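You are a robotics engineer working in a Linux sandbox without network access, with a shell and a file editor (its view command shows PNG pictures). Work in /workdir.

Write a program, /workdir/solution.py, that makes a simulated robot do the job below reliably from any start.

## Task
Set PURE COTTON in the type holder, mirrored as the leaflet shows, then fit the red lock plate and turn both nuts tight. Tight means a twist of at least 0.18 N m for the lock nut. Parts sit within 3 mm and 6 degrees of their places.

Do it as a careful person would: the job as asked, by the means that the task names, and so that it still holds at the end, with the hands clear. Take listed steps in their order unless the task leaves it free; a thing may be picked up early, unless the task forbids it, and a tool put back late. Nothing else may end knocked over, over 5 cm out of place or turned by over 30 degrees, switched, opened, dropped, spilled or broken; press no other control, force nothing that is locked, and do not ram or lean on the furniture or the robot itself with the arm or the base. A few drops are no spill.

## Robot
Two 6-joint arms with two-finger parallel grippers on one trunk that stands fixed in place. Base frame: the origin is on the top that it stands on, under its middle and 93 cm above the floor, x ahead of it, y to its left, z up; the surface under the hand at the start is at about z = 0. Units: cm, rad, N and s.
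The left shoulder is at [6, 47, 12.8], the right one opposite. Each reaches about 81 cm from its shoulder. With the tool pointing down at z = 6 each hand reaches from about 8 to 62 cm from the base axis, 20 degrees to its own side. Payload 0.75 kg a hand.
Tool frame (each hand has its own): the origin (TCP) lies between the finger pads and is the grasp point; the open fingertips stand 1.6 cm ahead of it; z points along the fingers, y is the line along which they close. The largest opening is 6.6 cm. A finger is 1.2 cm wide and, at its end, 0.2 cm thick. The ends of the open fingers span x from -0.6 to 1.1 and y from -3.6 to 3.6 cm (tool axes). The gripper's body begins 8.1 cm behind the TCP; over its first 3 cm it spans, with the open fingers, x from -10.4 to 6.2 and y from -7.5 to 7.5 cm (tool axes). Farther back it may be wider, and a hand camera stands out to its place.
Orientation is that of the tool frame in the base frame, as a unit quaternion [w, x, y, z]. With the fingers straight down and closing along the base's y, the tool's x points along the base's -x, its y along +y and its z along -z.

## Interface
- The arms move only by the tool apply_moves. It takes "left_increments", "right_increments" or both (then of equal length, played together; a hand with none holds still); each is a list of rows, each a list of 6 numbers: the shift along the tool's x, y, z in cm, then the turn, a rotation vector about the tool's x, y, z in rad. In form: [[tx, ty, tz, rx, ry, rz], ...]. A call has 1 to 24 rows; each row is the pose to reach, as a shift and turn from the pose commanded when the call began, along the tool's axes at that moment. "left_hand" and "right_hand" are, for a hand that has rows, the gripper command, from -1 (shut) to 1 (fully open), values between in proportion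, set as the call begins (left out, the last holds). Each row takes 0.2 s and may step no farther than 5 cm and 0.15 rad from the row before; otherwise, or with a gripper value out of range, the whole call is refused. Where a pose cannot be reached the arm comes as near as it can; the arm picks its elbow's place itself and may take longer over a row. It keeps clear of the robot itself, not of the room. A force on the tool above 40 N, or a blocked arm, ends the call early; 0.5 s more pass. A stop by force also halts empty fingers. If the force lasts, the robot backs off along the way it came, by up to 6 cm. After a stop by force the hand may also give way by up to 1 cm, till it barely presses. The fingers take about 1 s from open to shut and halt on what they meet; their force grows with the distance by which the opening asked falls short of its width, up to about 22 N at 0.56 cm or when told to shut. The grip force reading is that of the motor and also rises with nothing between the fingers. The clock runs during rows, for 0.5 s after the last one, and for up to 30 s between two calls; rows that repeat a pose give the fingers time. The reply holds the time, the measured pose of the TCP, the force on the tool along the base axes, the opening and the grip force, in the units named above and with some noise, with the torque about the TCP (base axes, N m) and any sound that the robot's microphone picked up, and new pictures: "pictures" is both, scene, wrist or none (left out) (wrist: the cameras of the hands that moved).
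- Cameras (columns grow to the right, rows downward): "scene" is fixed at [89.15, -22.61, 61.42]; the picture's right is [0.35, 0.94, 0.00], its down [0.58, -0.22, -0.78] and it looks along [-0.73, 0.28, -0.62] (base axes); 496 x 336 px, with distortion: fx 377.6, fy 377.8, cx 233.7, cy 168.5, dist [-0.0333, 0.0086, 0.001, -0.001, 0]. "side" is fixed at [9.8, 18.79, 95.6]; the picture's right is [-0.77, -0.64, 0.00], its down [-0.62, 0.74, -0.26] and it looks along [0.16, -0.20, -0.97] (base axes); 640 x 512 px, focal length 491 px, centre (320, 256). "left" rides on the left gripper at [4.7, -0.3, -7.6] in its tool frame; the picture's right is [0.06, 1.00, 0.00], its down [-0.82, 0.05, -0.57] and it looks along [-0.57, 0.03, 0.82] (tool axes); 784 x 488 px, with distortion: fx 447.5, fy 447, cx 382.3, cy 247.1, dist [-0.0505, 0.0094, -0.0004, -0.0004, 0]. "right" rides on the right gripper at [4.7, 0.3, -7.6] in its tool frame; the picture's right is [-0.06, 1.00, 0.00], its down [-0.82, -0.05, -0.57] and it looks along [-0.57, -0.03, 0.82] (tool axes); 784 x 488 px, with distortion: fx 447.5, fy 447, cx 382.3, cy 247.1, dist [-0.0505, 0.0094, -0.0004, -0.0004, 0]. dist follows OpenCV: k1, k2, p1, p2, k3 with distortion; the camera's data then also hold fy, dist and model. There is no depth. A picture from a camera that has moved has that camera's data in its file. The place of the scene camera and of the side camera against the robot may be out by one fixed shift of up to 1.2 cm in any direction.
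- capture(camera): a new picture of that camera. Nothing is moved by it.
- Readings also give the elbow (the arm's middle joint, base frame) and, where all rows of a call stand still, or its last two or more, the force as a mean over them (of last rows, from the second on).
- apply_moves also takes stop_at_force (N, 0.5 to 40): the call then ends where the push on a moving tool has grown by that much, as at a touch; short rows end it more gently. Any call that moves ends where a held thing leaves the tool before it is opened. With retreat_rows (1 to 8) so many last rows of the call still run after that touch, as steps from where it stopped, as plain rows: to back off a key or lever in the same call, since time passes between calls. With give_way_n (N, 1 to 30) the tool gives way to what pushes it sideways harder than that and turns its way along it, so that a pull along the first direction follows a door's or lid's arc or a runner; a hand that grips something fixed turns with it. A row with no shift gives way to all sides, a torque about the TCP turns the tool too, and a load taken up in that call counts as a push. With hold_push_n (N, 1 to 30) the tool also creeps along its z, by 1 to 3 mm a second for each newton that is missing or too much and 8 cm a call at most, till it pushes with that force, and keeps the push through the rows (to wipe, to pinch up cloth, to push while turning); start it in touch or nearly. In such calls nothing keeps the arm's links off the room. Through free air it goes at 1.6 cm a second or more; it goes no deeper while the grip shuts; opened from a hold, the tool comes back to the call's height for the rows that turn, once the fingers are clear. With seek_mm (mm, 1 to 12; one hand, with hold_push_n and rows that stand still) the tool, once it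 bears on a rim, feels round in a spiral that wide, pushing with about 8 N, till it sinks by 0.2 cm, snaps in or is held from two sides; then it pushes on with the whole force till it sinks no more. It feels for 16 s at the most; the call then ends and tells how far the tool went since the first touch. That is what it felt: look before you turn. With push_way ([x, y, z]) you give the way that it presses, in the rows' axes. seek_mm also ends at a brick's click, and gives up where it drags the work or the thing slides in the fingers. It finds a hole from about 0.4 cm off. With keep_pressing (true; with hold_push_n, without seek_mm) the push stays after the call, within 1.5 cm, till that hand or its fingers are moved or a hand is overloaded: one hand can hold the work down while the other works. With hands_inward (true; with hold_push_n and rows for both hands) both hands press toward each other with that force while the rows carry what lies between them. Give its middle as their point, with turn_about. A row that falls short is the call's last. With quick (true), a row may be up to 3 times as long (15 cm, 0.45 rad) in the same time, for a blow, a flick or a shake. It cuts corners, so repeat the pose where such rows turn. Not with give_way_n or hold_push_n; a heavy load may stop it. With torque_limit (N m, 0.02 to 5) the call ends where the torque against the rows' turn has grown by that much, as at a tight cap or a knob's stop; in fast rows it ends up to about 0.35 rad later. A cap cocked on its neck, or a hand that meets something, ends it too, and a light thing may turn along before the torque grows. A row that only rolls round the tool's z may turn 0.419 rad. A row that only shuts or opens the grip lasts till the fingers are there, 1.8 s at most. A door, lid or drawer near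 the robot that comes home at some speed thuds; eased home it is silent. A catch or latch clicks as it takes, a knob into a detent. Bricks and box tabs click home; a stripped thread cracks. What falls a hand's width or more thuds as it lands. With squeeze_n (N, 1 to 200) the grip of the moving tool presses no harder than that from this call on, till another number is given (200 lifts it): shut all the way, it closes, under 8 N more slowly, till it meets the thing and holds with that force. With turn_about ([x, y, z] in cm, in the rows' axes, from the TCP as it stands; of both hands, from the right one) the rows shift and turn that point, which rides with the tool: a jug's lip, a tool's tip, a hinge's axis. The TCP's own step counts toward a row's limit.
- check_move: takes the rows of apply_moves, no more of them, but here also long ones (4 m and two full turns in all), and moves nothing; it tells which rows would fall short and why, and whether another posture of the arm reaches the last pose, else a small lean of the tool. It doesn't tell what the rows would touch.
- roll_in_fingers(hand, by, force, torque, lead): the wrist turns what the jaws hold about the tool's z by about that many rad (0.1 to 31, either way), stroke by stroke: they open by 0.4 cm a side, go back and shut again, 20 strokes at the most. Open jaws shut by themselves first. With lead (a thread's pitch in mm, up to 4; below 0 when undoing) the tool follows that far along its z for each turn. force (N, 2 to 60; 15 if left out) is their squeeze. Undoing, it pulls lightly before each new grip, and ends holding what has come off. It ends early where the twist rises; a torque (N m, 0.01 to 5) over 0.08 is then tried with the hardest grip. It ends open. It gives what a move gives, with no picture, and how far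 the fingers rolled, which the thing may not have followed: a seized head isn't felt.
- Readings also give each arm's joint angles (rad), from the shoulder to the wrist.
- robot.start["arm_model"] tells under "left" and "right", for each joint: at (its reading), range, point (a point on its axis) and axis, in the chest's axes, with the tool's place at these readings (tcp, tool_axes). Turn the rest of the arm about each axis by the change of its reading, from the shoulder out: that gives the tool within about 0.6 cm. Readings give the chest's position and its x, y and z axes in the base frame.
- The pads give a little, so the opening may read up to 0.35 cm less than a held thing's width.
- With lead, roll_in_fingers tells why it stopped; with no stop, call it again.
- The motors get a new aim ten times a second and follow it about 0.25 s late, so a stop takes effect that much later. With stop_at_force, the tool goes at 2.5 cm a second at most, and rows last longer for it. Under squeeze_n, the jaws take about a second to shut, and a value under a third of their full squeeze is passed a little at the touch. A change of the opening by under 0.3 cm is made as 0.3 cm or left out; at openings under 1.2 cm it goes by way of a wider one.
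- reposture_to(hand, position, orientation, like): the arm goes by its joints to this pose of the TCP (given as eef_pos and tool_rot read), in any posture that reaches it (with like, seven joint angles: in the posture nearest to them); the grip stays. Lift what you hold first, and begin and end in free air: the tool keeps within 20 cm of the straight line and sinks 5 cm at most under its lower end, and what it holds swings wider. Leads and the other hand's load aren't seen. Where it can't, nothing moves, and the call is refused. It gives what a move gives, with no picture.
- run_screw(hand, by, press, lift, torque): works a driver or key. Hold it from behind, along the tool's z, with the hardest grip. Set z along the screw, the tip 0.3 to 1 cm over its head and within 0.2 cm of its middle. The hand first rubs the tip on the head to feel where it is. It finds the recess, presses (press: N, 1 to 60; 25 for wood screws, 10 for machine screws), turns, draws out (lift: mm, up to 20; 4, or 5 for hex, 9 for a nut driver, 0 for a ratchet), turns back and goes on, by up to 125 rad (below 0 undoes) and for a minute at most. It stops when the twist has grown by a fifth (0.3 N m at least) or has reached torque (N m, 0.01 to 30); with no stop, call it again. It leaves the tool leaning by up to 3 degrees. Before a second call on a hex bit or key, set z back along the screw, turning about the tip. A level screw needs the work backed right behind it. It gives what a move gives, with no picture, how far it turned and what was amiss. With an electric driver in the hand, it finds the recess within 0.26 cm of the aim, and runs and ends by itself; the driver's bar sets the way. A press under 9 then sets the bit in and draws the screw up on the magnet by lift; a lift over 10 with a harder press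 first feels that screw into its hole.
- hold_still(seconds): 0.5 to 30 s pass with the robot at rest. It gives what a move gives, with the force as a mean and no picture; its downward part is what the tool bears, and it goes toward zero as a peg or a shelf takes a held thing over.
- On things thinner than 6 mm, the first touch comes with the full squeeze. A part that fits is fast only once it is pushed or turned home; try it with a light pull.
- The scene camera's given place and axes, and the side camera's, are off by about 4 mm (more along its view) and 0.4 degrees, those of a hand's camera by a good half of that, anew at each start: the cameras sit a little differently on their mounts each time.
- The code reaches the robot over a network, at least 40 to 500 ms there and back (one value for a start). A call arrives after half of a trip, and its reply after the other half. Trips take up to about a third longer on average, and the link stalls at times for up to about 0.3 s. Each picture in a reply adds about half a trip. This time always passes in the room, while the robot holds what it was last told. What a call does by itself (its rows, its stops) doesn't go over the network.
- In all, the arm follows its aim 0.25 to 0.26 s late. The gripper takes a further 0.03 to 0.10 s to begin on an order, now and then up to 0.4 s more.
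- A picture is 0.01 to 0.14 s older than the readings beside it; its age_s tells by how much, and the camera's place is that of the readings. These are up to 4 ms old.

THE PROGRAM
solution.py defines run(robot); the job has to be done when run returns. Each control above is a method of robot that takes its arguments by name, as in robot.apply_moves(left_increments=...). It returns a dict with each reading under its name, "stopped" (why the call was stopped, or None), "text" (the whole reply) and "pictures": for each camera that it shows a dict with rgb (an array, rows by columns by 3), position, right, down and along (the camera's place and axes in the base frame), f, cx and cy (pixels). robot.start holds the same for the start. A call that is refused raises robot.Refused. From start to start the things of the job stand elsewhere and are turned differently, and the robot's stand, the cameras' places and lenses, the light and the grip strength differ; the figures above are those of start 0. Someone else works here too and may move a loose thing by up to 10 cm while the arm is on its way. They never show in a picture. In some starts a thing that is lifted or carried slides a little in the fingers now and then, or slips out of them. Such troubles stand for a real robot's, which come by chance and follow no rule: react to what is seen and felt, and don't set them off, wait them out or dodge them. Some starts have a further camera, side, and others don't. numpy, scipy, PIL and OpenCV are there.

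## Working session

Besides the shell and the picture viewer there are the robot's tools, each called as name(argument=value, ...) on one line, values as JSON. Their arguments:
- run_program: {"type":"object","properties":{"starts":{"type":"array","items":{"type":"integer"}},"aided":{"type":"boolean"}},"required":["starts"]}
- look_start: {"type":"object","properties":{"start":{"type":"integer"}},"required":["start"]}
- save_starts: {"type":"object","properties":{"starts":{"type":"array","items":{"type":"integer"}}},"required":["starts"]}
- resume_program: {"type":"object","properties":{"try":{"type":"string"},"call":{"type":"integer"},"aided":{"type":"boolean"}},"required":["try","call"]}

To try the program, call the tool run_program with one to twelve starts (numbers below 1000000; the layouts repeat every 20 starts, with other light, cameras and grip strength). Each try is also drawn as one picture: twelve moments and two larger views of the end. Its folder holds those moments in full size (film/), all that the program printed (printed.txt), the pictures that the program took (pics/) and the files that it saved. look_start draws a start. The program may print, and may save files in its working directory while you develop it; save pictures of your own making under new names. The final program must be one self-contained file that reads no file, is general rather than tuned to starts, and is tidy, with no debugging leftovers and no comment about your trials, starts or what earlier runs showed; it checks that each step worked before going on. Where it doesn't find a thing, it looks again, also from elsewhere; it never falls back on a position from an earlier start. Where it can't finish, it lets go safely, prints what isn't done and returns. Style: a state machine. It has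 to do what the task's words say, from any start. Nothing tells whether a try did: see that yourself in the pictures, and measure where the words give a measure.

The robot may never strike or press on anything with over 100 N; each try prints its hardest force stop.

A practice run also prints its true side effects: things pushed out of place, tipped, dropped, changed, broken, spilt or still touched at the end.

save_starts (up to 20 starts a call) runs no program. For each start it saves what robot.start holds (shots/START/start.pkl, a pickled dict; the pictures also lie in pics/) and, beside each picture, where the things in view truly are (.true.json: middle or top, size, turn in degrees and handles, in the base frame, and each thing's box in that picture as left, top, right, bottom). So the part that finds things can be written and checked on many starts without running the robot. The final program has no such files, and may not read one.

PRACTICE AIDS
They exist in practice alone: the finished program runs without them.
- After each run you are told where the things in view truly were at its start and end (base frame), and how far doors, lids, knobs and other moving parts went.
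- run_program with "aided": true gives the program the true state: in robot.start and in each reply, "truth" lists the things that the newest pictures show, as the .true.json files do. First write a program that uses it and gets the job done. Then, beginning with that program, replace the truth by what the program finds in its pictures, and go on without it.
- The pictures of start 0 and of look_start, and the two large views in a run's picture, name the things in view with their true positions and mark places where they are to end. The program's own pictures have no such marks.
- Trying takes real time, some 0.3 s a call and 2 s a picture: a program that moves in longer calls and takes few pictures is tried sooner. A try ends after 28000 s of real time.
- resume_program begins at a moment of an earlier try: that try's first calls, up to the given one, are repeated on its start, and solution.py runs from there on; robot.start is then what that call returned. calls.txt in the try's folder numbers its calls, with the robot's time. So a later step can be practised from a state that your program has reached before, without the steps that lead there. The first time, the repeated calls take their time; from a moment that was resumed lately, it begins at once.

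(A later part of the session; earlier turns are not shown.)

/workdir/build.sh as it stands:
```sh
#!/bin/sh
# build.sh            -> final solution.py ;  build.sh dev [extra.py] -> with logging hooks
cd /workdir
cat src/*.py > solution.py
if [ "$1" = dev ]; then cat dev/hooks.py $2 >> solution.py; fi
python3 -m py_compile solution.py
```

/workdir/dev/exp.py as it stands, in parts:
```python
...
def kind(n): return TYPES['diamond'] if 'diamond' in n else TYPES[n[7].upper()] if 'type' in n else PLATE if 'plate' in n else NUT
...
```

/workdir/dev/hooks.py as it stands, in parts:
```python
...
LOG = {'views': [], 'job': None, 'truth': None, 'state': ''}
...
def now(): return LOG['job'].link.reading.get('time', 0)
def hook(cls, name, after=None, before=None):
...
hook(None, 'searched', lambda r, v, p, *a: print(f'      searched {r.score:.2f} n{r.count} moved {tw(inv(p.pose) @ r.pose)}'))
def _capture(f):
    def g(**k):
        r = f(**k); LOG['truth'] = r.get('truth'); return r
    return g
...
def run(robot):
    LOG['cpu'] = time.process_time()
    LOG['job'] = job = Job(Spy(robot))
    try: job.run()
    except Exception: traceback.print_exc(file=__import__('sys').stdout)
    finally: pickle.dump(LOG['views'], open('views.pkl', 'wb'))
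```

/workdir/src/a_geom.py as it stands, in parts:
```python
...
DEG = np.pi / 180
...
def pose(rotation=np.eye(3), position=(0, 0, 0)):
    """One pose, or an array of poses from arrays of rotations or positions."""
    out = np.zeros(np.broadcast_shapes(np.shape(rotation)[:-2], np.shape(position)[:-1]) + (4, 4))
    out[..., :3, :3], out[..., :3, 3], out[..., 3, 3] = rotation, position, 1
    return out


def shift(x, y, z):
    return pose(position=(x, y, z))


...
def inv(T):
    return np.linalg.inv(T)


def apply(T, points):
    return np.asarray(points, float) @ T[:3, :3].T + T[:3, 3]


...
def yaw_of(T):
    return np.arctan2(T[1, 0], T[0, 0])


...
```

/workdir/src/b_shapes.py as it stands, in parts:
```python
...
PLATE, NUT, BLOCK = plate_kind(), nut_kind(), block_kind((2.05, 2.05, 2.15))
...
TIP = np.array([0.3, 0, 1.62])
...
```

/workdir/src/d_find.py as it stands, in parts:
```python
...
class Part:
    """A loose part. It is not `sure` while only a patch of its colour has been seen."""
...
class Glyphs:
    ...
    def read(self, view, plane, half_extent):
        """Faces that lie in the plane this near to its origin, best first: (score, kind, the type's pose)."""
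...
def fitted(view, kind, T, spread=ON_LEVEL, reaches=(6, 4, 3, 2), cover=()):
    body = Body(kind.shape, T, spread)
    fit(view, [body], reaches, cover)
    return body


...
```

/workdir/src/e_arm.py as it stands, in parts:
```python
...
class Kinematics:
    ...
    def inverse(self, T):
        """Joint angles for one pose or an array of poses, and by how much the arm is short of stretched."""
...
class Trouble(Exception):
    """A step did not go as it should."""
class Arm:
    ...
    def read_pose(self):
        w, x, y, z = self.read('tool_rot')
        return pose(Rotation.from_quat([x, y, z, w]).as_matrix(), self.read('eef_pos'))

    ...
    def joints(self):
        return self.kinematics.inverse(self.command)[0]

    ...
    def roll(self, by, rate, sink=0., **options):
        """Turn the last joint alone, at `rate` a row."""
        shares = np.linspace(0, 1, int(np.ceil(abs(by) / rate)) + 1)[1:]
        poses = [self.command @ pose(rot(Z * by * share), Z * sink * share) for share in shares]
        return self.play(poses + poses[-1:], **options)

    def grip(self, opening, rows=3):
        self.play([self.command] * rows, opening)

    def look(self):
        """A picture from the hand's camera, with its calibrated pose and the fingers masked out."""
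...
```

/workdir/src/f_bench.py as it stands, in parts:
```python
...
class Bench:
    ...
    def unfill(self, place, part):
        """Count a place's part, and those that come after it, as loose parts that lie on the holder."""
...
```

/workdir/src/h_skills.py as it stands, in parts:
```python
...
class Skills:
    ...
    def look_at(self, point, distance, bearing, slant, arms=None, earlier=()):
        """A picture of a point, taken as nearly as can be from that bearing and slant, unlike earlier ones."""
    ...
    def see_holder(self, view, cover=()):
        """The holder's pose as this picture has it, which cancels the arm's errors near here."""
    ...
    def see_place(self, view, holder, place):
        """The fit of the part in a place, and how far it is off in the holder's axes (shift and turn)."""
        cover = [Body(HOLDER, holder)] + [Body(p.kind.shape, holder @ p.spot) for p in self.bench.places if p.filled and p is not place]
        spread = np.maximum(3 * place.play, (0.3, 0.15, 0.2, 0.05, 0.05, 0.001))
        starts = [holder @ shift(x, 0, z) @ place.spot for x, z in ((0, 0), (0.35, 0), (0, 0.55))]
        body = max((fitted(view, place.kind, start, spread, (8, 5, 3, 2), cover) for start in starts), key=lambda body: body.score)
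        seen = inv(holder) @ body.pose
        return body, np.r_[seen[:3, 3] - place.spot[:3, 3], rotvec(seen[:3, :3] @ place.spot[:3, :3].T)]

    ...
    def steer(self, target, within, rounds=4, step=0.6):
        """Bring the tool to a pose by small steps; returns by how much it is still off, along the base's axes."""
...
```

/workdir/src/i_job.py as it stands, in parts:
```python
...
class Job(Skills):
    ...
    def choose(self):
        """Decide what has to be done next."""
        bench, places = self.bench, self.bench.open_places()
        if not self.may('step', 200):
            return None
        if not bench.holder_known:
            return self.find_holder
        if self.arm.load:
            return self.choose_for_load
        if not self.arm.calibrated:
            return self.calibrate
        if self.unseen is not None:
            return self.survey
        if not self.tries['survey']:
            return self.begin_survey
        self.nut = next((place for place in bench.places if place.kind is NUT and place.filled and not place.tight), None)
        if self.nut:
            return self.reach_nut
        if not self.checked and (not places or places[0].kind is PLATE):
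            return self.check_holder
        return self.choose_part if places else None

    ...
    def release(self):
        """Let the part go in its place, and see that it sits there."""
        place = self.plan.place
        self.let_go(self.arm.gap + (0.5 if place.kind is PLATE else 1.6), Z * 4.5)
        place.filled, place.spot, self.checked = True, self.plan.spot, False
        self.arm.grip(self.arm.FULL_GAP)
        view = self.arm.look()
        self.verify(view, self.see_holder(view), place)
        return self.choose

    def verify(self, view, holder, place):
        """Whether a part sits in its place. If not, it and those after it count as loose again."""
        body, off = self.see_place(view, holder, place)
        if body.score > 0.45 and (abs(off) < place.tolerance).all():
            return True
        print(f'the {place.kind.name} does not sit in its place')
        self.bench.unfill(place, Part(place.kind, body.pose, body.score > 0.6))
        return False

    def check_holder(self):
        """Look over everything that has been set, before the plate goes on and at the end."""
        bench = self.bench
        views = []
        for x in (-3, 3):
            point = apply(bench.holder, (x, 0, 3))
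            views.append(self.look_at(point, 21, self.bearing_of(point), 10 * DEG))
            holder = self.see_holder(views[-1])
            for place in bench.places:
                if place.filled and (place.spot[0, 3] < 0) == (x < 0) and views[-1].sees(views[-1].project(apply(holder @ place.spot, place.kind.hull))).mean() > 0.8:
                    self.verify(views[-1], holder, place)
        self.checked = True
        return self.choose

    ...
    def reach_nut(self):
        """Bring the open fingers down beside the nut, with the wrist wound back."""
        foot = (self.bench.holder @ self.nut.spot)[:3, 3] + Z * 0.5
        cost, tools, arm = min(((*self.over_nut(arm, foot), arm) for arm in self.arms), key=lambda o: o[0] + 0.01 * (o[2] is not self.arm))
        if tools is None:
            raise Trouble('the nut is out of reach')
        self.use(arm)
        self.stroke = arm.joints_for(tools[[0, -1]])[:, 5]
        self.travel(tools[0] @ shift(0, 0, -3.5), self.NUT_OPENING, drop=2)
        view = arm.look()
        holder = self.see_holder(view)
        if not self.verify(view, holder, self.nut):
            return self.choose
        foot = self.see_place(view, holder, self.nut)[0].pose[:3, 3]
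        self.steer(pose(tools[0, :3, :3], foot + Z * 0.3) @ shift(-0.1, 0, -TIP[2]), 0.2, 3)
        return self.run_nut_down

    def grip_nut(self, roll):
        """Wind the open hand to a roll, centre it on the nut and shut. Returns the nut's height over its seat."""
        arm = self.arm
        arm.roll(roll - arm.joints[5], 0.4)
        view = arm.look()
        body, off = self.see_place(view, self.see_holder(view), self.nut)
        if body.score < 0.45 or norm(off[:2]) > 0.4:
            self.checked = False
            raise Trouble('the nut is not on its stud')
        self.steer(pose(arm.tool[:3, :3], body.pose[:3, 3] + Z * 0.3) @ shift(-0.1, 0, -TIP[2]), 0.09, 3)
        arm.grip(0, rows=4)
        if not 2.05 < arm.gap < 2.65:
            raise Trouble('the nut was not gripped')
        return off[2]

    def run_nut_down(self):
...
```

View /workdir/view/a.png

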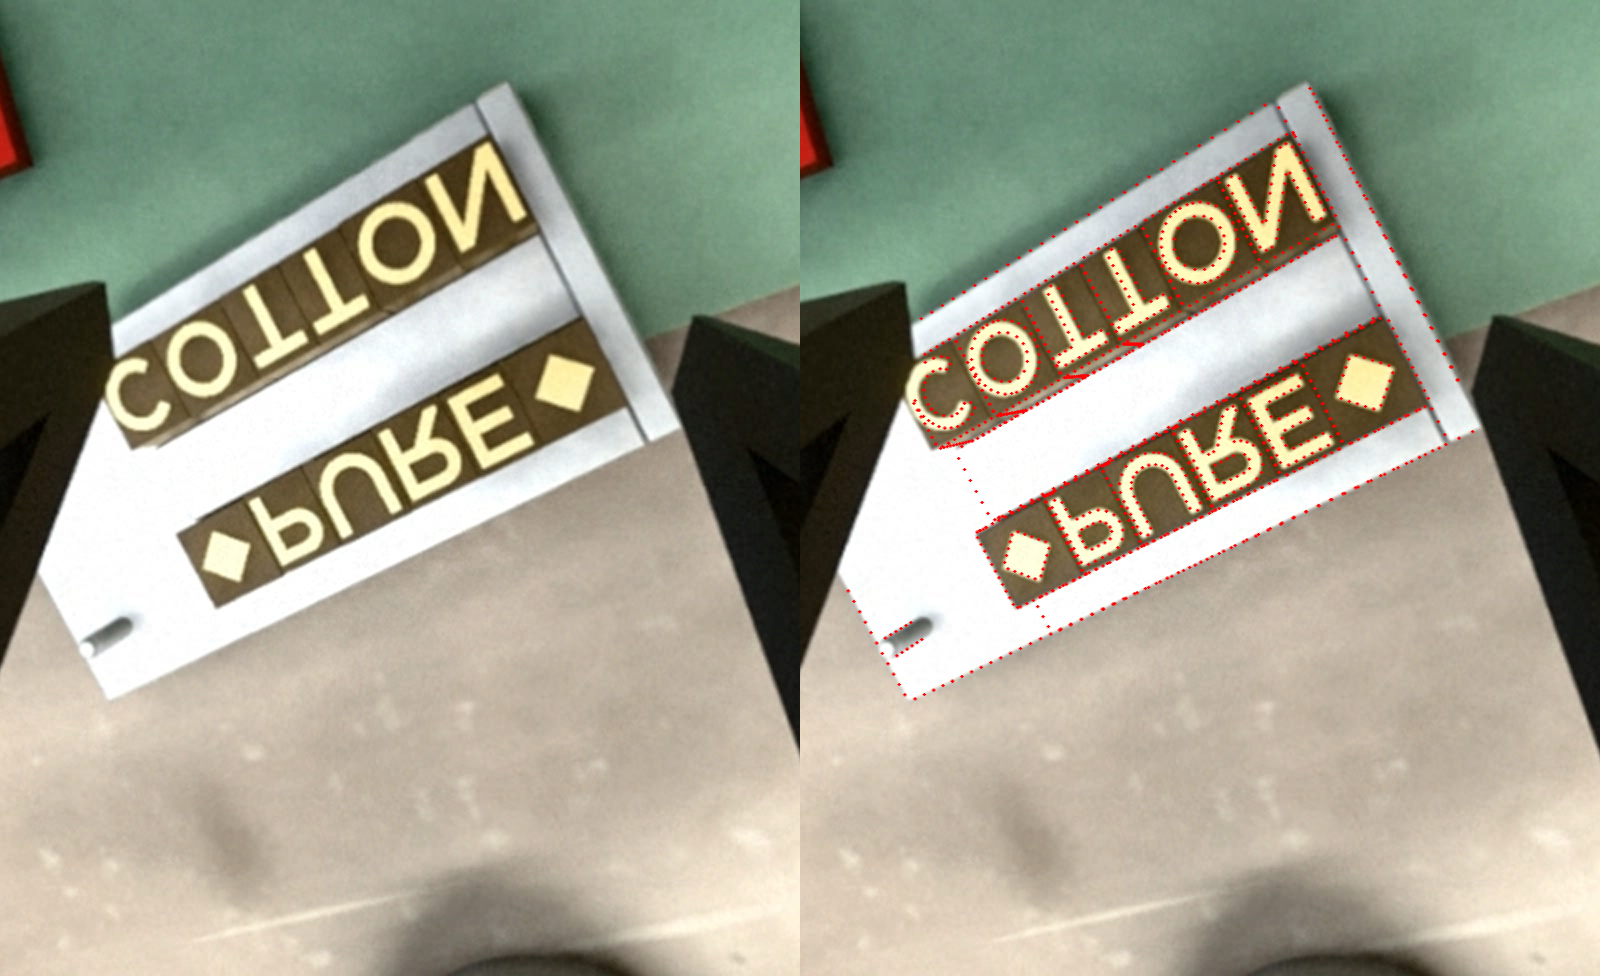

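```bash
cd /workdir && python3 - <<'EOF'
p='src/h_skills.py'; s=open(p).read()
a=s.index("        starts = [holder @ shift(x, 0, z) @ place.spot"); b=s.index("        seen = inv(holder) @ body.pose")
s=s[:a]+'''        body = None
        for x, z in ((0, 0), (0, 0.55), (0.35, 0)):
            other = fitted(view, place.kind, holder @ shift(x, 0, z) @ place.spot, spread, (8, 5, 3, 2), cover)
            if body is None or other.score > body.score + (0.02 if place.kind is NUT else 0.15):
                body = other
'''+s[b:]
open(p,'w').write(s)
p='src/i_job.py'; s=open(p).read()
a=s.index("    def verify(self"); b=s.index("    def check_holder")
s=s[:a]+'''    def verify(self, view, holder, place):
        """See that a part sits in its place. If two pictures deny it, it and those after it are loose again."""
        for again in (False, True):
            if again:
                point = apply(holder @ place.spot, place.kind.middle)
                view = self.look_at(point, 16, yaw_of(holder) - np.sign(place.spot[1, 3]) * np.pi / 2, 35 * DEG, earlier=[view])
                holder = self.see_holder(view)
            body, off = self.see_place(view, holder, place)
            if body.score > 0.45 and (abs(off) < place.tolerance).all():
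                return
        print(f'the {place.kind.name} does not sit in its place')
        self.bench.unfill(place, Part(place.kind, body.pose, body.score > 0.6))

'''+s[b:]
s=s.replace('''        view = arm.look()
        holder = self.see_holder(view)
        if not self.verify(view, holder, self.nut):
            return self.choose
        foot = self.see_place(view, holder, self.nut)[0].pose[:3, 3]
        self.steer(pose(tools[0, :3, :3], foot + Z * 0.3) @ shift(-0.1, 0, -TIP[2]), 0.2, 3)
        return self.run_nut_down

    def grip_nut(self, roll):
        """Wind the open hand to a roll, centre it on the nut and shut. Returns the nut's height over its seat."""
        arm = self.arm
        arm.roll(roll - arm.joints[5], 0.4)
        view = arm.look()
''','''        self.centre_on_nut(0.2)
        return self.run_nut_down

    def centre_on_nut(self, within):
        """Bring the open fingers round the nut. Returns how high that is over its seat."""
        arm = self.arm
        view = arm.look()
''')
s=s.replace('''@ shift(-0.1, 0, -TIP[2]), 0.09, 3)
        arm.grip(0, rows=4)
        if not 2.05 < arm.gap < 2.65:
            raise Trouble('the nut was not gripped')
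        return off[2]
''','''@ shift(-0.1, 0, -TIP[2]), within, 3)
        return off[2]

    def grip_nut(self, roll):
        """Wind the open hand to a roll, centre it on the nut and shut."""
        arm = self.arm
        arm.roll(roll - arm.joints[5], 0.4)
        self.centre_on_nut(0.09)
        arm.grip(0, rows=4)
        if not 2.05 < arm.gap < 2.65:
            raise Trouble('the nut was not gripped')
''')
s=s.replace('''        if self.nut:
            return self.reach_nut
        if not self.checked and (not places or places[0].kind is PLATE):
            return self.check_holder
''','''        if not self.checked and (self.nut or not places or places[0].kind is PLATE):
            return self.check_holder
        if self.nut:
            return self.reach_nut
''')
s=s.replace("place.filled, place.spot, self.checked = True, self.plan.spot, False","place.filled, place.spot, self.checked = True, self.plan.spot, place.kind is NUT")
open(p,'w').write(s)
p='dev/hooks.py'; s=open(p).read()
s=s.replace("def _capture(f):",'''LOG['moves'] = []
def _play(r, a, poses, opening=None, **k):
    LOG['moves'].append(dict(side=a.side, state=LOG['state'], t=now(), rows=a.kinematics.inverse(np.array(poses))[0], cmd=a.joints, q=a.kinematics.inverse(a.read_pose())[0], raw=a.read('joint angles') if f'{a.side}_joint angles' in a.link.reading else None, F=a.read('contact_force'), load=bool(a.load), stopped=r))
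hook(Arm, 'play', _play)
def _capture(f):''')
s=s.replace("finally: pickle.dump(LOG['views'], open('views.pkl', 'wb'))","finally: pickle.dump(LOG['views'], open('views.pkl', 'wb')); pickle.dump(LOG['moves'], open('moves.pkl', 'wb'))")
open(p,'w').write(s)
EOF
./build.sh dev
```

```text
(no output)
```

run_program(starts=[10,13], aided=true)

```text
start 10: the program ran to its end; ended at 1799 s after 1136 calls; force stops 0; side effects: none; picture: runs/016_start10/film.png
truly, at the start (base frame, cm): type holder middle [29.0, -4.4, 2.7], turned -90.0 degrees; diamond type middle [17.1, 7.4, 2.3], turned -93.0 degrees; letter e type middle [28.8, -17.6, 2.3], turned 25.0 degrees; letter r type middle [41.5, 9.6, 2.3], turned 143.0 degrees; letter u type middle [39.5, -19.7, 2.3], turned -151.0 degrees; letter p type middle [28.1, 12.8, 2.3], turned -45.0 degrees; diamond type middle [21.5, -2.8, 2.3], turned -68.0 degrees; letter n type middle [45.5, -24.5, 2.3], turned 121.0 degrees; letter o type middle [46.8, 11.2, 2.3], turned -179.0 degrees; letter t type middle [44.6, -9.6, 2.3], turned 114.0 degrees; letter t type middle [18.5, 14.2, 2.3], turned -102.0 degrees; letter o type middle [38.1, -5.4, 2.3], turned 2.0 degrees; letter c type middle [33.5, 12.0, 2.3], turned 122.0 degrees; lock plate middle [45.7, -1.8, 1.6], turned 18.0 degrees; lock nut middle [21.5, -25.7, 1.8], turned 33.0 degrees; lock nut middle [47.5, -13.9, 1.8], turned -153.0 degrees
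truly, at the end (base frame, cm): type holder middle [26.8, -4.8, 2.7], turned -103.0 degrees; diamond type middle [28.4, -7.7, 3.3], turned -103.0 degrees; letter e type middle [30.1, -0.6, 3.3], turned -103.0 degrees; letter r type middle [29.7, -2.2, 3.3], turned -103.0 degrees; letter u type middle [29.3, -4.0, 3.3], turned -103.0 degrees; letter p type middle [28.9, -5.8, 3.3], turned -103.0 degrees; diamond type middle [30.5, 1.3, 3.3], turned 167.0 degrees; letter n type middle [26.2, 2.5, 3.3], turned 77.0 degrees; letter o type middle [25.7, 0.6, 3.3], turned 77.0 degrees; letter t type middle [25.3, -1.2, 3.3], turned -103.0 degrees; letter t type middle [24.9, -2.9, 3.3], turned -103.0 degrees; letter o type middle [24.5, -4.7, 3.3], turned -104.0 degrees; letter c type middle [24.1, -6.6, 3.3], turned -104.0 degrees; lock plate middle [25.4, -10.7, 2.5], turned -103.0 degrees; lock nut middle [22.4, -11.1, 3.6], turned -25.0 degrees; lock nut middle [27.9, -12.4, 3.6], turned -111.0 degrees
2 gap 4.79 z 4.82 t=1765
   look #227 right t=1765
      holder 0.75 off [ 0.06 -0.01  0.03  0.87  0.14  0.1 ] at [27.22 -4.35] -103.1 true [26.8, -4.8] -103.0
      place lock nut 0.77 n81 off [ 0.02 -0.01  0.    0.48 -0.31 -0.  ]
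         shut gap 2.35 gf 28.1
         roll 0.41 -> None q5 -2.19 twist 0.16 gap 2.35 z 4.83 t=1769
         roll -0.26 -> None q5 -2.45 twist -0.06 gap 4.77 z 4.84 t=1772
   look #228 right t=1772
      holder 0.76 off [ 0.03 -0.13 -0.01 -0.01 -0.05 -0.16] at [27.08 -4.35] -103.2 true [26.8, -4.8] -103.0
      place lock nut 0.83 n81 off [-0.01  0.07  0.03  0.8   0.45 -0.  ]
         shut gap 2.37 gf 27.8
         roll 0.41 -> None q5 -2.04 twist 0.36 gap 2.37 z 4.83 t=1776
         roll -0.26 -> None q5 -2.30 twist 0.02 gap 4.77 z 4.82 t=1778
   look #229 right t=1778
      holder 0.75 off [-0.07  0.11 -0.01  0.87 -0.11  0.11] at [27.2  -4.31] -103.1 true [26.8, -4.8] -103.0
      place lock nut 0.80 n81 off [ 0.03  0.04  0.04  1.15 -0.72 -0.  ]
         shut gap 2.35 gf 28.1
         roll 0.41 -> None q5 -1.89 twist 0.22 gap 2.33 z 4.81 t=1782
check_holder t=1786 cpu=106 right
   look #230 right t=1788
      holder 0.82 off [ 0.06  0.03  0.11  0.7   0.79 -0.19] at [27.22 -4.38] -103.3 true [26.8, -4.8] -103.0
      place diamond 0.79 n72 off [ 0.01  0.05  0.13  0.78 -0.5   0.08]
      place E 0.82 n91 off [ 0.05  0.07 -0.    1.38  0.77 -0.49]
      place R 0.81 n86 off [ 0.11  0.    0.01  0.81 -0.17  0.02]
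      place U 0.86 n88 off [ 0.08 -0.01 -0.04  0.01  0.55  0.33]
      place N 0.87 n116 off [-0.04  0.03  0.01  0.86  1.18  0.17]
      place O 0.90 n91 off [ 0.05 -0.   -0.06  0.65 -0.05 -1.27]
      place T 0.75 n78 off [ 0.05  0.01 -0.02  0.71 -0.05  0.65]
      place T 0.85 n73 off [ 0.04  0.01 -0.    0.85 -0.41  0.52]
   look #231 right t=1791
      holder 0.81 off [ 0.04 -0.02 -0.02  0.83  0.61  0.08] at [27.2  -4.41] -103.2 true [26.8, -4.8] -103.0
      place P 0.79 n87 off [ 0.04  0.08  0.04  1.89  0.26 -0.64]
      place diamond 0.91 n85 off [ 0.05 -0.01 -0.03 -0.38  0.63  0.23]
      place O 0.88 n100 off [ 0.06 -0.01 -0.03  0.28 -0.1  -0.76]
      place C 0.83 n102 off [ 0.13 -0.02  0.01  0.32  0.1  -0.04]
      place lock plate 0.84 n144 off [-0.2   0.05  0.19 -2.08  0.43 -0.08]
      place lock nut 0.84 n82 off [-0.19  0.05  0.33 -0.14 -2.28 -0.  ]
      place lock nut 0.93 n66 off [ 0.2  -0.18 -0.38 -0.57 -1.52 -0.  ]
finish t=1791 cpu=108 right
The type is set, the plate is fitted and both nuts are tight.

start 13: the program ran to its end; ended at 1062 s after 689 calls; force stops 0; side effects: none; picture: runs/016_start13/film.png
truly, at the start (base frame, cm): type holder middle [25.7, -2.6, 2.7], turned -32.0 degrees; diamond type middle [17.9, 11.5, 2.3], turned 39.0 degrees; letter e type middle [22.3, -15.6, 2.3], turned 88.0 degrees; letter r type middle [20.5, -22.5, 2.3], turned -12.0 degrees; letter u type middle [31.9, -15.6, 2.3], turned 150.0 degrees; letter p type middle [43.4, -3.7, 2.3], turned -55.0 degrees; diamond type middle [31.5, -29.9, 1.1], turned 13.0 degrees; letter n type middle [48.6, -10.4, 2.3], turned -151.0 degrees; letter o type middle [48.3, 11.1, 2.3], turned -2.0 degrees; letter t type middle [19.6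, -26.5, 2.3], turned 159.0 degrees; letter t type middle [27.0, 18.1, 2.3], turned -154.0 degrees; letter o type middle [43.9, -24.9, 2.3], turned -114.0 degrees; letter c type middle [37.2, 10.5, 2.3], turned 103.0 degrees; lock plate middle [42.0, 2.5, 1.6], turned -90.0 degrees; lock nut middle [45.6, -20.0, 1.8], turned 175.0 degrees; lock nut middle [41.6, 11.9, 1.8], turned 146.0 degrees
truly, at the end (base frame, cm): type holder middle [25.3, -2.0, 2.7], turned -32.0 degrees; diamond type middle [20.8, 3.6, 3.3], turned -32.0 degrees; letter e type middle [22.3, 2.6, 3.3], turned -32.0 degrees; letter r type middle [23.7, 1.7, 3.3], turned -32.0 degrees; letter u type middle [25.4, 0.7, 3.3], turned -32.0 degrees; letter p type middle [26.9, -0.3, 3.3], turned -33.0 degrees; diamond type middle [31.5, -29.9, 1.1], turned 13.0 degrees; letter n type middle [18.3, -0.1, 3.3], turned 148.0 degrees; letter o type middle [24.5, -4.1, 3.3], turned -32.0 degrees; letter t type middle [21.5, -2.2, 3.3], turned -32.0 degrees; letter t type middle [22.9, -3.1, 3.3], turned -32.0 degrees; letter o type middle [20.0, -1.2, 3.3], turned -32.0 degrees; letter c type middle [26.2, -5.2, 3.3], turned -32.0 degrees; lock plate middle [42.0, 2.5, 1.6], turned -90.0 degrees; lock nut middle [45.6, -20.0, 1.8], turned 175.0 degrees; lock nut middle [41.6, 11.9, 1.8], turned 146.0 degrees
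 t=1013
      outlines type miss 0.187 size [1.43 5.34 2.14] type@[ 41.58 -30.33   5.96]y-175t122 whole [17, 24]
      outlines lock nut miss 0.744 size [2.5 2.5 1.3] lock nut@[ 38.7  -32.09   5.47]y151t169 whole [17, 24]
      identify None
inspect: no viewpoint is in reach
recover t=1013 cpu=73 right
inspect t=1016 cpu=73 right
   ?type@[ 41.83 -33.59   1.07]y0t0
   look #197 right t=1019
   look #198 right t=1022
      outlines type miss 0.169 size [5.5  1.27 1.42] type@[ 41.69 -28.9    7.33]y-48t104 whole [18, 24]
      outlines lock nut miss 0.616 size [2.5 2.5 1.3] lock nut@[ 38.09 -30.73   7.46]y47t117 whole [18, 24]
      identify None
inspect: no viewpoint is in reach
recover t=1022 cpu=74 right
inspect t=1025 cpu=74 right
   ?type@[ 41.83 -33.59   1.07]y0t0
   look #199 right t=1028
   look #200 right t=1032
      outlines type miss 0.237 size [5.41 2.37 1.29] type@[ 41.21 -31.21   5.69]y131t156 whole [18, 24]
      outlines lock nut miss 0.602 size [2.5 2.5 1.3] lock nut@[ 38.44 -30.34   7.43]y62t38 whole [18, 24]
      identify None
inspect: no viewpoint is in reach
recover t=1032 cpu=75 right
inspect t=1035 cpu=75 right
   ?type@[ 41.83 -33.59   1.07]y0t0
   look #201 right t=1038
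   look #202 right t=1041
      outlines type miss 0.154 size [1.26 0.91 6.93] type@[ 41.94 -29.25   6.86]y179t122 whole [17, 24]
      outlines lock nut miss 0.617 size [2.5 2.5 1.3] lock nut@[ 37.49 -31.33   7.15]y-88t125 whole [17, 24]
      identify None
inspect: no viewpoint is in reach
recover t=1041 cpu=76 right
inspect t=1044 cpu=76 right
   ?type@[ 41.83 -33.59   1.07]y0t0
   look #203 right t=1047
   look #204 right t=1050
      outlines type miss 0.195 size [5.02 1.05 2.3 ] type@[ 40.94 -30.18   6.91]y-46t92 whole [18, 24]
      outlines lock nut miss 0.743 size [2.5 2.5 1.3] lock nut@[ 38.48 -30.84   6.56]y92t133 whole [18, 24]
      identify None
inspect: no viewpoint is in reach
recover t=1050 cpu=77 right
inspect t=1054 cpu=77 right
   ?type@[ 41.83 -33.59   1.07]y0t0
   look #205 right t=1057
   look #206 right t=1060
      outlines type miss 0.230 size [1.51 5.83 1.97] type@[ 41.51 -31.42   5.17]y-168t130 whole [17, 24]
      outlines lock nut miss 0.710 size [2.5 2.5 1.3] lock nut@[ 38.6  -31.36   5.8 ]y-81t86 whole [17, 24]
      identify None
inspect: no viewpoint is in reach
finish t=1060 cpu=78 right
Not done: the diamond is not in its place; the lock plate is not in its place; the lock nut is not in its place; the lock nut is not in its place.
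```

```bash
cd /workdir; grep -v "nudge\|look #\|   holder \|   load \|searched\|shut gap" runs/016_start10/printed.txt | cut -c1-170 | head -260
```

```text
find_holder t=3 cpu=1 right
calibrate t=9 cpu=2 right
begin_survey t=25 cpu=3 right
survey t=25 cpu=3 right
calibrate t=50 cpu=4 left
survey t=72 cpu=6 left
   mat [32.25 -3.25] 1.0 parts 12
      U@[ 39.47 -18.45   2.25]y-150t0
      ?type@[ 23.45 -30.05   1.07]y0t0
      R@[40.79 10.99  2.26]y144t0
      O@[46.08 12.71  2.26]y3t0
      ?type@[16.66  7.71  2.2 ]y0t0
      N@[ 45.57 -23.04   2.28]y123t0
      ?type@[38.   -4.22  2.2 ]y0t0
      ?type@[ 47.38 -31.98   1.07]y0t0
      lock plate@[45.38 -0.19  1.75]y19t0
      lock nut@[ 21.61 -24.86   1.79]y-0t0
      T@[44.98 -8.79  2.25]y112t0
      ?type@[20.68  4.49  2.2 ]y0t0
approach t=76 cpu=6 left
   right N@[ 45.57 -23.04   2.28]y123t0 -> place tooltilt 0 open 4.2 cost 6.1
      confirm N@[ 46.03 -23.83   2.6 ]y121t0
pick t=86 cpu=7 right
set_part t=95 cpu=7 right
release t=110 cpu=7 right
      place N 0.92 n128 off [ 0.03 -0.03  0.05 -0.42 -0.43 -0.26]
approach t=116 cpu=8 right
   left O@[46.08 12.71  2.26]y3t0 -> place tooltilt 0 open 4.2 cost 6.3
      confirm O@[46.98 11.8   2.29]y1t0
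pick t=124 cpu=8 left
set_part t=136 cpu=8 left
release t=154 cpu=9 left
      place O 0.85 n97 off [ 0.07 -0.02  0.02 -0.14 -0.33  0.09]
approach t=161 cpu=9 left
   right T@[44.98 -8.79  2.25]y112t0 -> place tooltilt 0 open 4.2 cost 6.4
      confirm T@[45.09 -8.99  2.48]y114t0
pick t=169 cpu=9 right
pick: the type was not gripped
recover t=177 cpu=9 right
inspect t=182 cpu=9 right
   ?type@[20.68  4.49  2.2 ]y0t0
      outlines type miss 0.068 size [2.01 1.73 2.09] type@[19.93  3.93  2.34]y-68t85 whole [24, 24]
      outlines lock nut miss 0.090 size [2.5 2.5 1.3] lock nut@[21.36  3.76  3.75]y-174t15 whole [24, 24]
      identify diamond@[19.84  3.89  2.14]y22t0
approach t=193 cpu=10 right
   right diamond@[19.84  3.89  2.14]y22t0 -> place tooltilt 10 open 4.2 cost 2.1
      confirm diamond@[19.58  3.86  1.99]y22t0
pick t=196 cpu=11 right
pick: the type was not gripped
recover t=203 cpu=11 right
inspect t=208 cpu=11 right
   ?type@[19.58  3.86  1.91]y22t0
      outlines type miss 0.061 size [2.04 1.77 2.07] type@[19.9   3.94  2.38]y111t94 whole [24, 24]
      outlines lock nut miss 0.113 size [2.5 2.5 1.3] lock nut@[20.58  3.85  3.48]y19t164 whole [24, 24]
      identify diamond@[19.81  3.9   2.2 ]y-159t0
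approach t=214 cpu=11 right
   right diamond@[19.81  3.9   2.2 ]y-159t0 -> place tooltilt 10 open 3.3 cost 5.1
      confirm diamond@[19.71  3.89  2.12]y-159t0
pick t=217 cpu=12 right
set_part t=228 cpu=12 right
release t=248 cpu=13 right
      place diamond 0.76 n97 off [ 0.12 -0.08  0.03 -0.52  1.31  0.53]
inspect t=254 cpu=13 right
   ?type@[45.09 -8.99  2.4 ]y114t0
      outlines type miss 0.032 size [1.63 2.   2.14] type@[45.02 -8.86  2.49]y-66t91 whole [24, 24]
      outlines lock nut miss 0.074 size [2.5 2.5 1.3] lock nut@[43.8  -9.28  3.96]y-154t94 whole [24, 24]
      identify T@[45.03 -8.64  2.42]y114t0
approach t=261 cpu=14 right
   right T@[45.03 -8.64  2.42]y114t0 -> place tooltilt 0 open 4.2 cost 1.8
      confirm T@[45.08 -8.9   2.49]y114t1
pick t=265 cpu=14 right
set_part t=276 cpu=14 right
release t=299 cpu=15 right
      place T 0.91 n72 off [ 0.04 -0.   -0.   -0.14  0.8  -0.13]
inspect t=305 cpu=15 right
   ?type@[34.24 11.86  2.2 ]y0t0
      outlines type miss 0.081 size [1.54 1.69 2.13] type@[33.64 12.37  2.49]y101t92 whole [24, 24]
      outlines lock nut miss 0.139 size [2.5 2.5 1.3] lock nut@[33.83 12.52  2.27]y-18t145 whole [24, 24]
      identify C@[33.75 12.92  2.19]y124t0
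inspect t=320 cpu=16 left
   ?type@[18.37  7.87  2.2 ]y0t0
      outlines type miss 0.048 size [1.89 2.02 2.06] type@[17.25  7.97  2.18]y148t89 whole [24, 24]
      outlines lock nut miss 0.168 size [2.5 2.5 1.3] lock nut@[17.51  7.95  2.6 ]y137t125 whole [24, 24]
      identify diamond@[17.06  8.08  2.06]y-2t0
inspect t=328 cpu=17 left
   ?type@[ 23.45 -30.05   1.07]y0t0
inspect t=342 cpu=17 right
   ?type@[ 45.94 -32.99   1.07]y0t0
begin_survey t=358 cpu=18 right
survey t=358 cpu=18 right
survey t=388 cpu=19 left
   mat [33. -4.] 0.0 parts 11
      C@[38.35 -4.31  2.27]y-87t0
      diamond@[17.06  8.08  2.06]y-2t0
      C@[33.94 12.57  2.29]y122t0
      U@[ 40.1  -19.2    2.24]y-152t0
      lock plate@[46.26 -1.4   1.56]y18t0
      E@[ 29.51 -17.32   2.25]y26t0
      lock nut@[ 22.15 -25.54   1.79]y-0t0
      R@[41.68 10.2   2.27]y142t0
      ?type@[ 46.67 -32.76   1.07]y0t0
      lock nut@[ 48.23 -13.3    1.79]y0t0
      ?type@[18.84 14.12  2.2 ]y0t0
approach t=409 cpu=21 left
   right E@[ 29.51 -17.32   2.25]y26t0 -> place tooltilt 0 open 4.2 cost 6.0
      confirm E@[ 29.32 -17.11   2.38]y25t0
pick t=421 cpu=21 right
set_part t=430 cpu=21 right
release t=446 cpu=22 right
      place E 0.95 n90 off [ 0.1   0.02 -0.03 -0.25  0.39  0.27]
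approach t=452 cpu=23 right
   left R@[41.68 10.2   2.27]y142t0 -> place tooltilt 0 open 4.2 cost 6.5
      confirm R@[41.74 10.17  2.28]y143t0
pick t=460 cpu=23 left
set_part t=469 cpu=23 left
release t=486 cpu=24 left
      place R 0.72 n117 off [ 0.03 -0.01 -0.08  0.41 -0.26 -0.56]
approach t=493 cpu=24 left
   right U@[ 40.25 -19.18   2.28]y-151t0 -> place tooltilt 0 open 4.2 cost 6.0
      confirm U@[ 40.06 -19.08   2.36]y-151t0
pick t=500 cpu=25 right
set_part t=510 cpu=25 right
release t=524 cpu=26 right
      place U 0.81 n113 off [ 0.05  0.   -0.02  0.   -0.89  0.25]
inspect t=530 cpu=26 right
   ?type@[18.84 14.12  2.2 ]y0t0
      outlines type miss 0.057 size [1.81 1.67 2.09] type@[18.61 14.63  2.08]y-34t86 whole [24, 24]
      outlines lock nut miss 0.093 size [2.5 2.5 1.3] lock nut@[19.56 14.49  3.17]y-12t92 whole [24, 24]
      identify T@[18.25 14.39  1.92]y-101t0
approach t=542 cpu=27 left
   left T@[18.25 14.39  1.92]y-101t0 -> place tooltilt 0 open 4.2 cost 1.0
      confirm T@[18.67 14.62  2.11]y-102t0
pick t=545 cpu=27 left
set_part t=554 cpu=27 left
release t=567 cpu=28 left
      place T 0.82 n74 off [-0.01 -0.03  0.02 -0.   -0.35 -0.11]
approach t=574 cpu=29 left
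   left P@[28.35 13.29  2.18]y-44t0 -> place tooltilt 10 open 4.2 cost 1.8
      confirm P@[28.3  13.26  2.14]y-45t0
pick t=578 cpu=29 left
set_part t=586 cpu=29 left
release t=602 cpu=31 left
      place P 0.74 n86 off [ 0.02 -0.05 -0.01 -0.67  0.24  0.09]
approach t=609 cpu=31 left
   left diamond@[17.29  7.84  2.2 ]y87t0 -> place tooltilt 10 open 4.2 cost 1.8
      confirm diamond@[17.33  7.81  2.18]y87t0
pick t=612 cpu=31 left
set_part t=621 cpu=31 left
release t=637 cpu=33 left
      place diamond 0.79 n72 off [ 0.07 -0.05  0.01 -0.6  -0.6   0.  ]
approach t=645 cpu=33 left
   left O@[38.67 -4.71  2.31]y1t0 -> place tooltilt 20 open 4.2 cost 3.1
      confirm O@[38.69 -4.87  2.36]y2t0
pick t=650 cpu=33 left
set_part t=660 cpu=33 left
release t=677 cpu=35 left
      place O 0.86 n92 off [ 0.07  0.01  0.02  0.04 -0.96 -0.3 ]
approach t=683 cpu=35 left
   left C@[33.7  12.52  2.22]y123t0 -> place tooltilt 10 open 4.2 cost 2.3
      confirm C@[33.69 12.54  2.28]y122t0
pick t=687 cpu=35 left
set_part t=698 cpu=36 left
release t=718 cpu=37 left
      place C 0.78 n101 off [ 0.11  0.01  0.12  0.14 -0.62  0.16]
check_holder t=725 cpu=38 left
      place diamond 0.81 n95 off [ 0.01 -0.06  0.01  0.39  0.53 -0.47]
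      place E 0.69 n114 off [ 0.11 -0.07  0.08 -2.18  0.11 -0.38]
      place R 0.75 n124 off [ 0.11 -0.08  0.14 -0.73  0.23  0.02]
      place U 0.66 n110 off [ 0.05 -0.07  0.04 -1.64 -0.1   0.95]
      place N 0.82 n118 off [-0.01 -0.   -0.03  0.04 -0.46  0.72]
      place O 0.76 n113 off [-0.06  0.02 -0.02  0.65  0.98 -1.31]
      place T 0.73 n80 off [-0.08  0.04 -0.07  1.23  0.33  0.05]
      place T 0.76 n96 off [-0.08  0.01 -0.02  0.68  0.57 -1.37]
      place P 0.64 n98 off [-0.01 -0.06  0.08 -1.61  0.82 -0.1 ]
      place diamond 0.76 n83 off [ 0.05 -0.05  0.01 -1.64  0.88  0.52]
      place O 0.80 n111 off [-0.03  0.   -0.02 -0.08  0.56 -0.36]
      place C 0.88 n105 off [ 0.02 -0.01 -0.    0.26  2.39 -0.23]
approach t=730 cpu=39 left
   right lock plate@[46.45 -1.15  1.58]y19t0 -> place tooltilt 20 open 6.6 cost 8.0
      confirm lock plate@[46.25 -1.02  1.9 ]y18t0
pick t=739 cpu=40 right
set_part t=749 cpu=40 right
release t=764 cpu=41 right
      place lock plate 0.92 n97 off [-0.05 -0.09  0.05 -0.09 -0.11  0.86]
approach t=770 cpu=42 right
   right lock nut@[ 22.15 -25.54   1.79]y-0t0 -> place tooltilt 0 open 4.5 cost 0.8
      confirm lock nut@[ 21.99 -25.26   1.98]y-0t0
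pick t=773 cpu=42 right
set_part t=782 cpu=42 right
release t=796 cpu=44 right
      place lock nut 0.75 n81 off [-0.07 -0.09  0.99  2.53 -1.67 -0.  ]
reach_nut t=802 cpu=44 right
      place lock nut 0.80 n82 off [-0.01  0.02  0.51  1.11  0.4  -0.  ]
run_nut_down t=815 cpu=45 right
         roll -0.00 -> None q5 -2.60 twist -0.05 gap 4.77 z 5.16 t=816
      place lock nut 0.80 n82 off [-0.04  0.05  0.48  1.11  0.13  0.  ]
         roll 5.20 -> None q5 2.60 twist 0.01 gap 2.37 z 4.89 t=829
run_nut_down t=831 cpu=46 right
         roll -5.20 -> None q5 -2.60 twist -0.06 gap 4.77 z 4.84 t=834
      place lock nut 0.78 n82 off [-0.05  0.01  0.36  0.7  -0.34  0.01]
      reply: ['stopped in row 15 (right hand): the torque grew by the amount asked; the commanded pose is now the measured one']
         roll 5.20 -> stopped in row 15 (right hand): the torque grew by the amount asked; the commanded pose is now the measured one q5 1.11 twist -0.02 gap 2.37 z 4.81 
tighten_nut t=850 cpu=46 right
         roll -0.40 -> None q5 0.71 twist -0.07 gap 4.77 z 4.81 t=851
      place lock nut 0.73 n81 off [-0.01 -0.09  0.65  0.32  0.36 -0.01]
         roll 0.41 -> None q5 1.13 twist 0.13 gap 2.31 z 4.82 t=858
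         roll -0.28 -> None q5 0.86 twist 0.01 gap 4.83 z 4.82 t=861
      place lock nut 0.72 n82 off [ 0.01 -0.14  0.68 -0.07 -0.38 -0.  ]
         roll 0.41 -> None q5 1.27 twist 0.07 gap 2.39 z 5.00 t=868
         roll -0.27 -> None q5 1.01 twist 0.00 gap 4.79 z 5.01 t=871
      place lock nut 0.70 n82 off [-0.03 -0.04  0.58 -1.87  0.89  0.01]
         roll 0.41 -> None q5 1.42 twist 0.08 gap 2.33 z 5.00 t=875
         roll -0.71 -> None q5 0.71 twist -0.03 gap 4.83 z 4.98 t=878
      place lock nut 0.65 n81 off [-0.01 -0.03  0.55 -0.06  0.52 -0.  ]
         roll 0.41 -> None q5 1.12 twist 0.03 gap 2.37 z 4.83 t=885
         roll -0.27 -> None q5 0.86 twist -0.07 gap 4.77 z 4.82 t=888
      place lock nut 0.74 n82 off [-0.01  0.    0.48 -1.26 -0.46 -0.  ]
         roll 0.41 -> None q5 1.27 twist 0.06 gap 2.35 z 4.82 t=892
         roll -0.26 -> None q5 1.01 twist -0.12 gap 4.85 z 4.82 t=895
      place lock nut 0.75 n81 off [-0.02 -0.09  0.62  0.44 -0.12 -0.01]
         roll 0.41 -> None q5 1.42 twist 0.02 gap 2.35 z 4.82 t=898
tighten_nut t=900 cpu=49 right
         roll -0.40 -> None q5 1.02 twist 0.02 gap 4.77 z 4.82 t=901
      place lock nut 0.75 n82 off [-0.04 -0.04  0.51 -1.31  1.1  -0.01]
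         roll 0.41 -> None q5 1.43 twist 0.04 gap 2.33 z 5.01 t=909
run_nut_down t=910 cpu=50 right
         roll -4.03 -> None q5 -2.60 twist -0.03 gap 4.83 z 5.02 t=913
      place lock nut 0.85 n82 off [-0.01 -0.03  0.35  1.17 -0.01  0.  ]
      reply: ['stopped in row 16 (right hand): the torque grew by the amount asked; the commanded pose is now the measured one']
         roll 5.20 -> stopped in row 16 (right hand): the torque grew by the amount asked; the commanded pose is now the measured one q5 1.22 twist -0.03 gap 2.35 z 4.82 
tighten_nut t=928 cpu=50 right
         roll -0.40 -> None q5 0.82 twist -0.03 gap 4.75 z 4.84 t=929
      place lock nut 0.55 n81 off [ 0.   -0.15  0.29  0.93  0.35  0.  ]
         roll 0.41 -> None q5 1.24 twist -0.01 gap 2.37 z 4.82 t=936
run_nut_down t=937 cpu=51 right
         roll -3.84 -> None q5 -2.60 twist -0.05 gap 4.79 z 4.85 t=940
      place lock nut 0.77 n81 off [-0.03  0.04  0.28  1.17  0.16  0.  ]
      reply: ['stopped in row 19 (right hand): the torque grew by the amount asked; the commanded pose is now the measured one']
         roll 5.20 -> stopped in row 19 (right hand): the torque grew by the amount asked; the commanded pose is now the measured one q5 2.19 twist -0.07 gap 2.33 z 4.86 
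tighten_nut t=956 cpu=51 right
         roll -0.49 -> None q5 1.70 twist -0.03 gap 4.83 z 4.86 t=958
      place lock nut 0.74 n81 off [-0.    0.02  0.29 -0.61  0.82 -0.  ]
         roll 0.41 -> None q5 2.12 twist 0.11 gap 2.35 z 5.09 t=965
         roll -0.27 -> None q5 1.85 twist 0.00 gap 4.75 z 5.08 t=968
      place lock nut 0.78 n81 off [ 0.03  0.06  0.24 -0.24  0.34 -0.  ]
         roll 0.41 -> None q5 2.26 twist 0.08 gap 2.37 z 4.88 t=974
         roll -0.26 -> None q5 2.00 twist -0.02 gap 4.79 z 4.85 t=977
      place lock nut 0.67 n81 off [-0.01 -0.05  0.29  1.93 -1.49  0.  ]
         roll 0.41 -> None q5 2.42 twist 0.09 gap 2.33 z 5.05 t=984
         roll -0.72 -> None q5 1.70 twist -0.04 gap 4.83 z 5.05 t=988
      place lock nut 0.71 n81 off [-0.01  0.01  0.29 -0.9   0.28 -0.01]
         roll 0.41 -> None q5 2.11 twist 0.07 gap 2.37 z 4.96 t=995
         roll -0.26 -> None q5 1.85 twist -0.08 gap 4.79 z 4.98 t=998
      place lock nut 0.82 n81 off [ 0.01  0.07  0.2   0.34  0.79 -0.01]
         roll 0.41 -> None q5 2.26 twist 0.08 gap 2.35 z 4.94 t=1002
         roll -0.26 -> None q5 2.00 twist -0.03 gap 4.77 z 4.93 t=1004
      place lock nut 0.68 n81 off [-0.01 -0.05  0.29  0.6  -2.02 -0.01]
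         roll 0.41 -> None q5 2.43 twist 0.08 gap 2.35 z 4.96 t=1012
tighten_nut t=1013 cpu=54 right
         roll -0.73 -> None q5 1.70 twist -0.01 gap 4.77 z 4.96 t=1015
```

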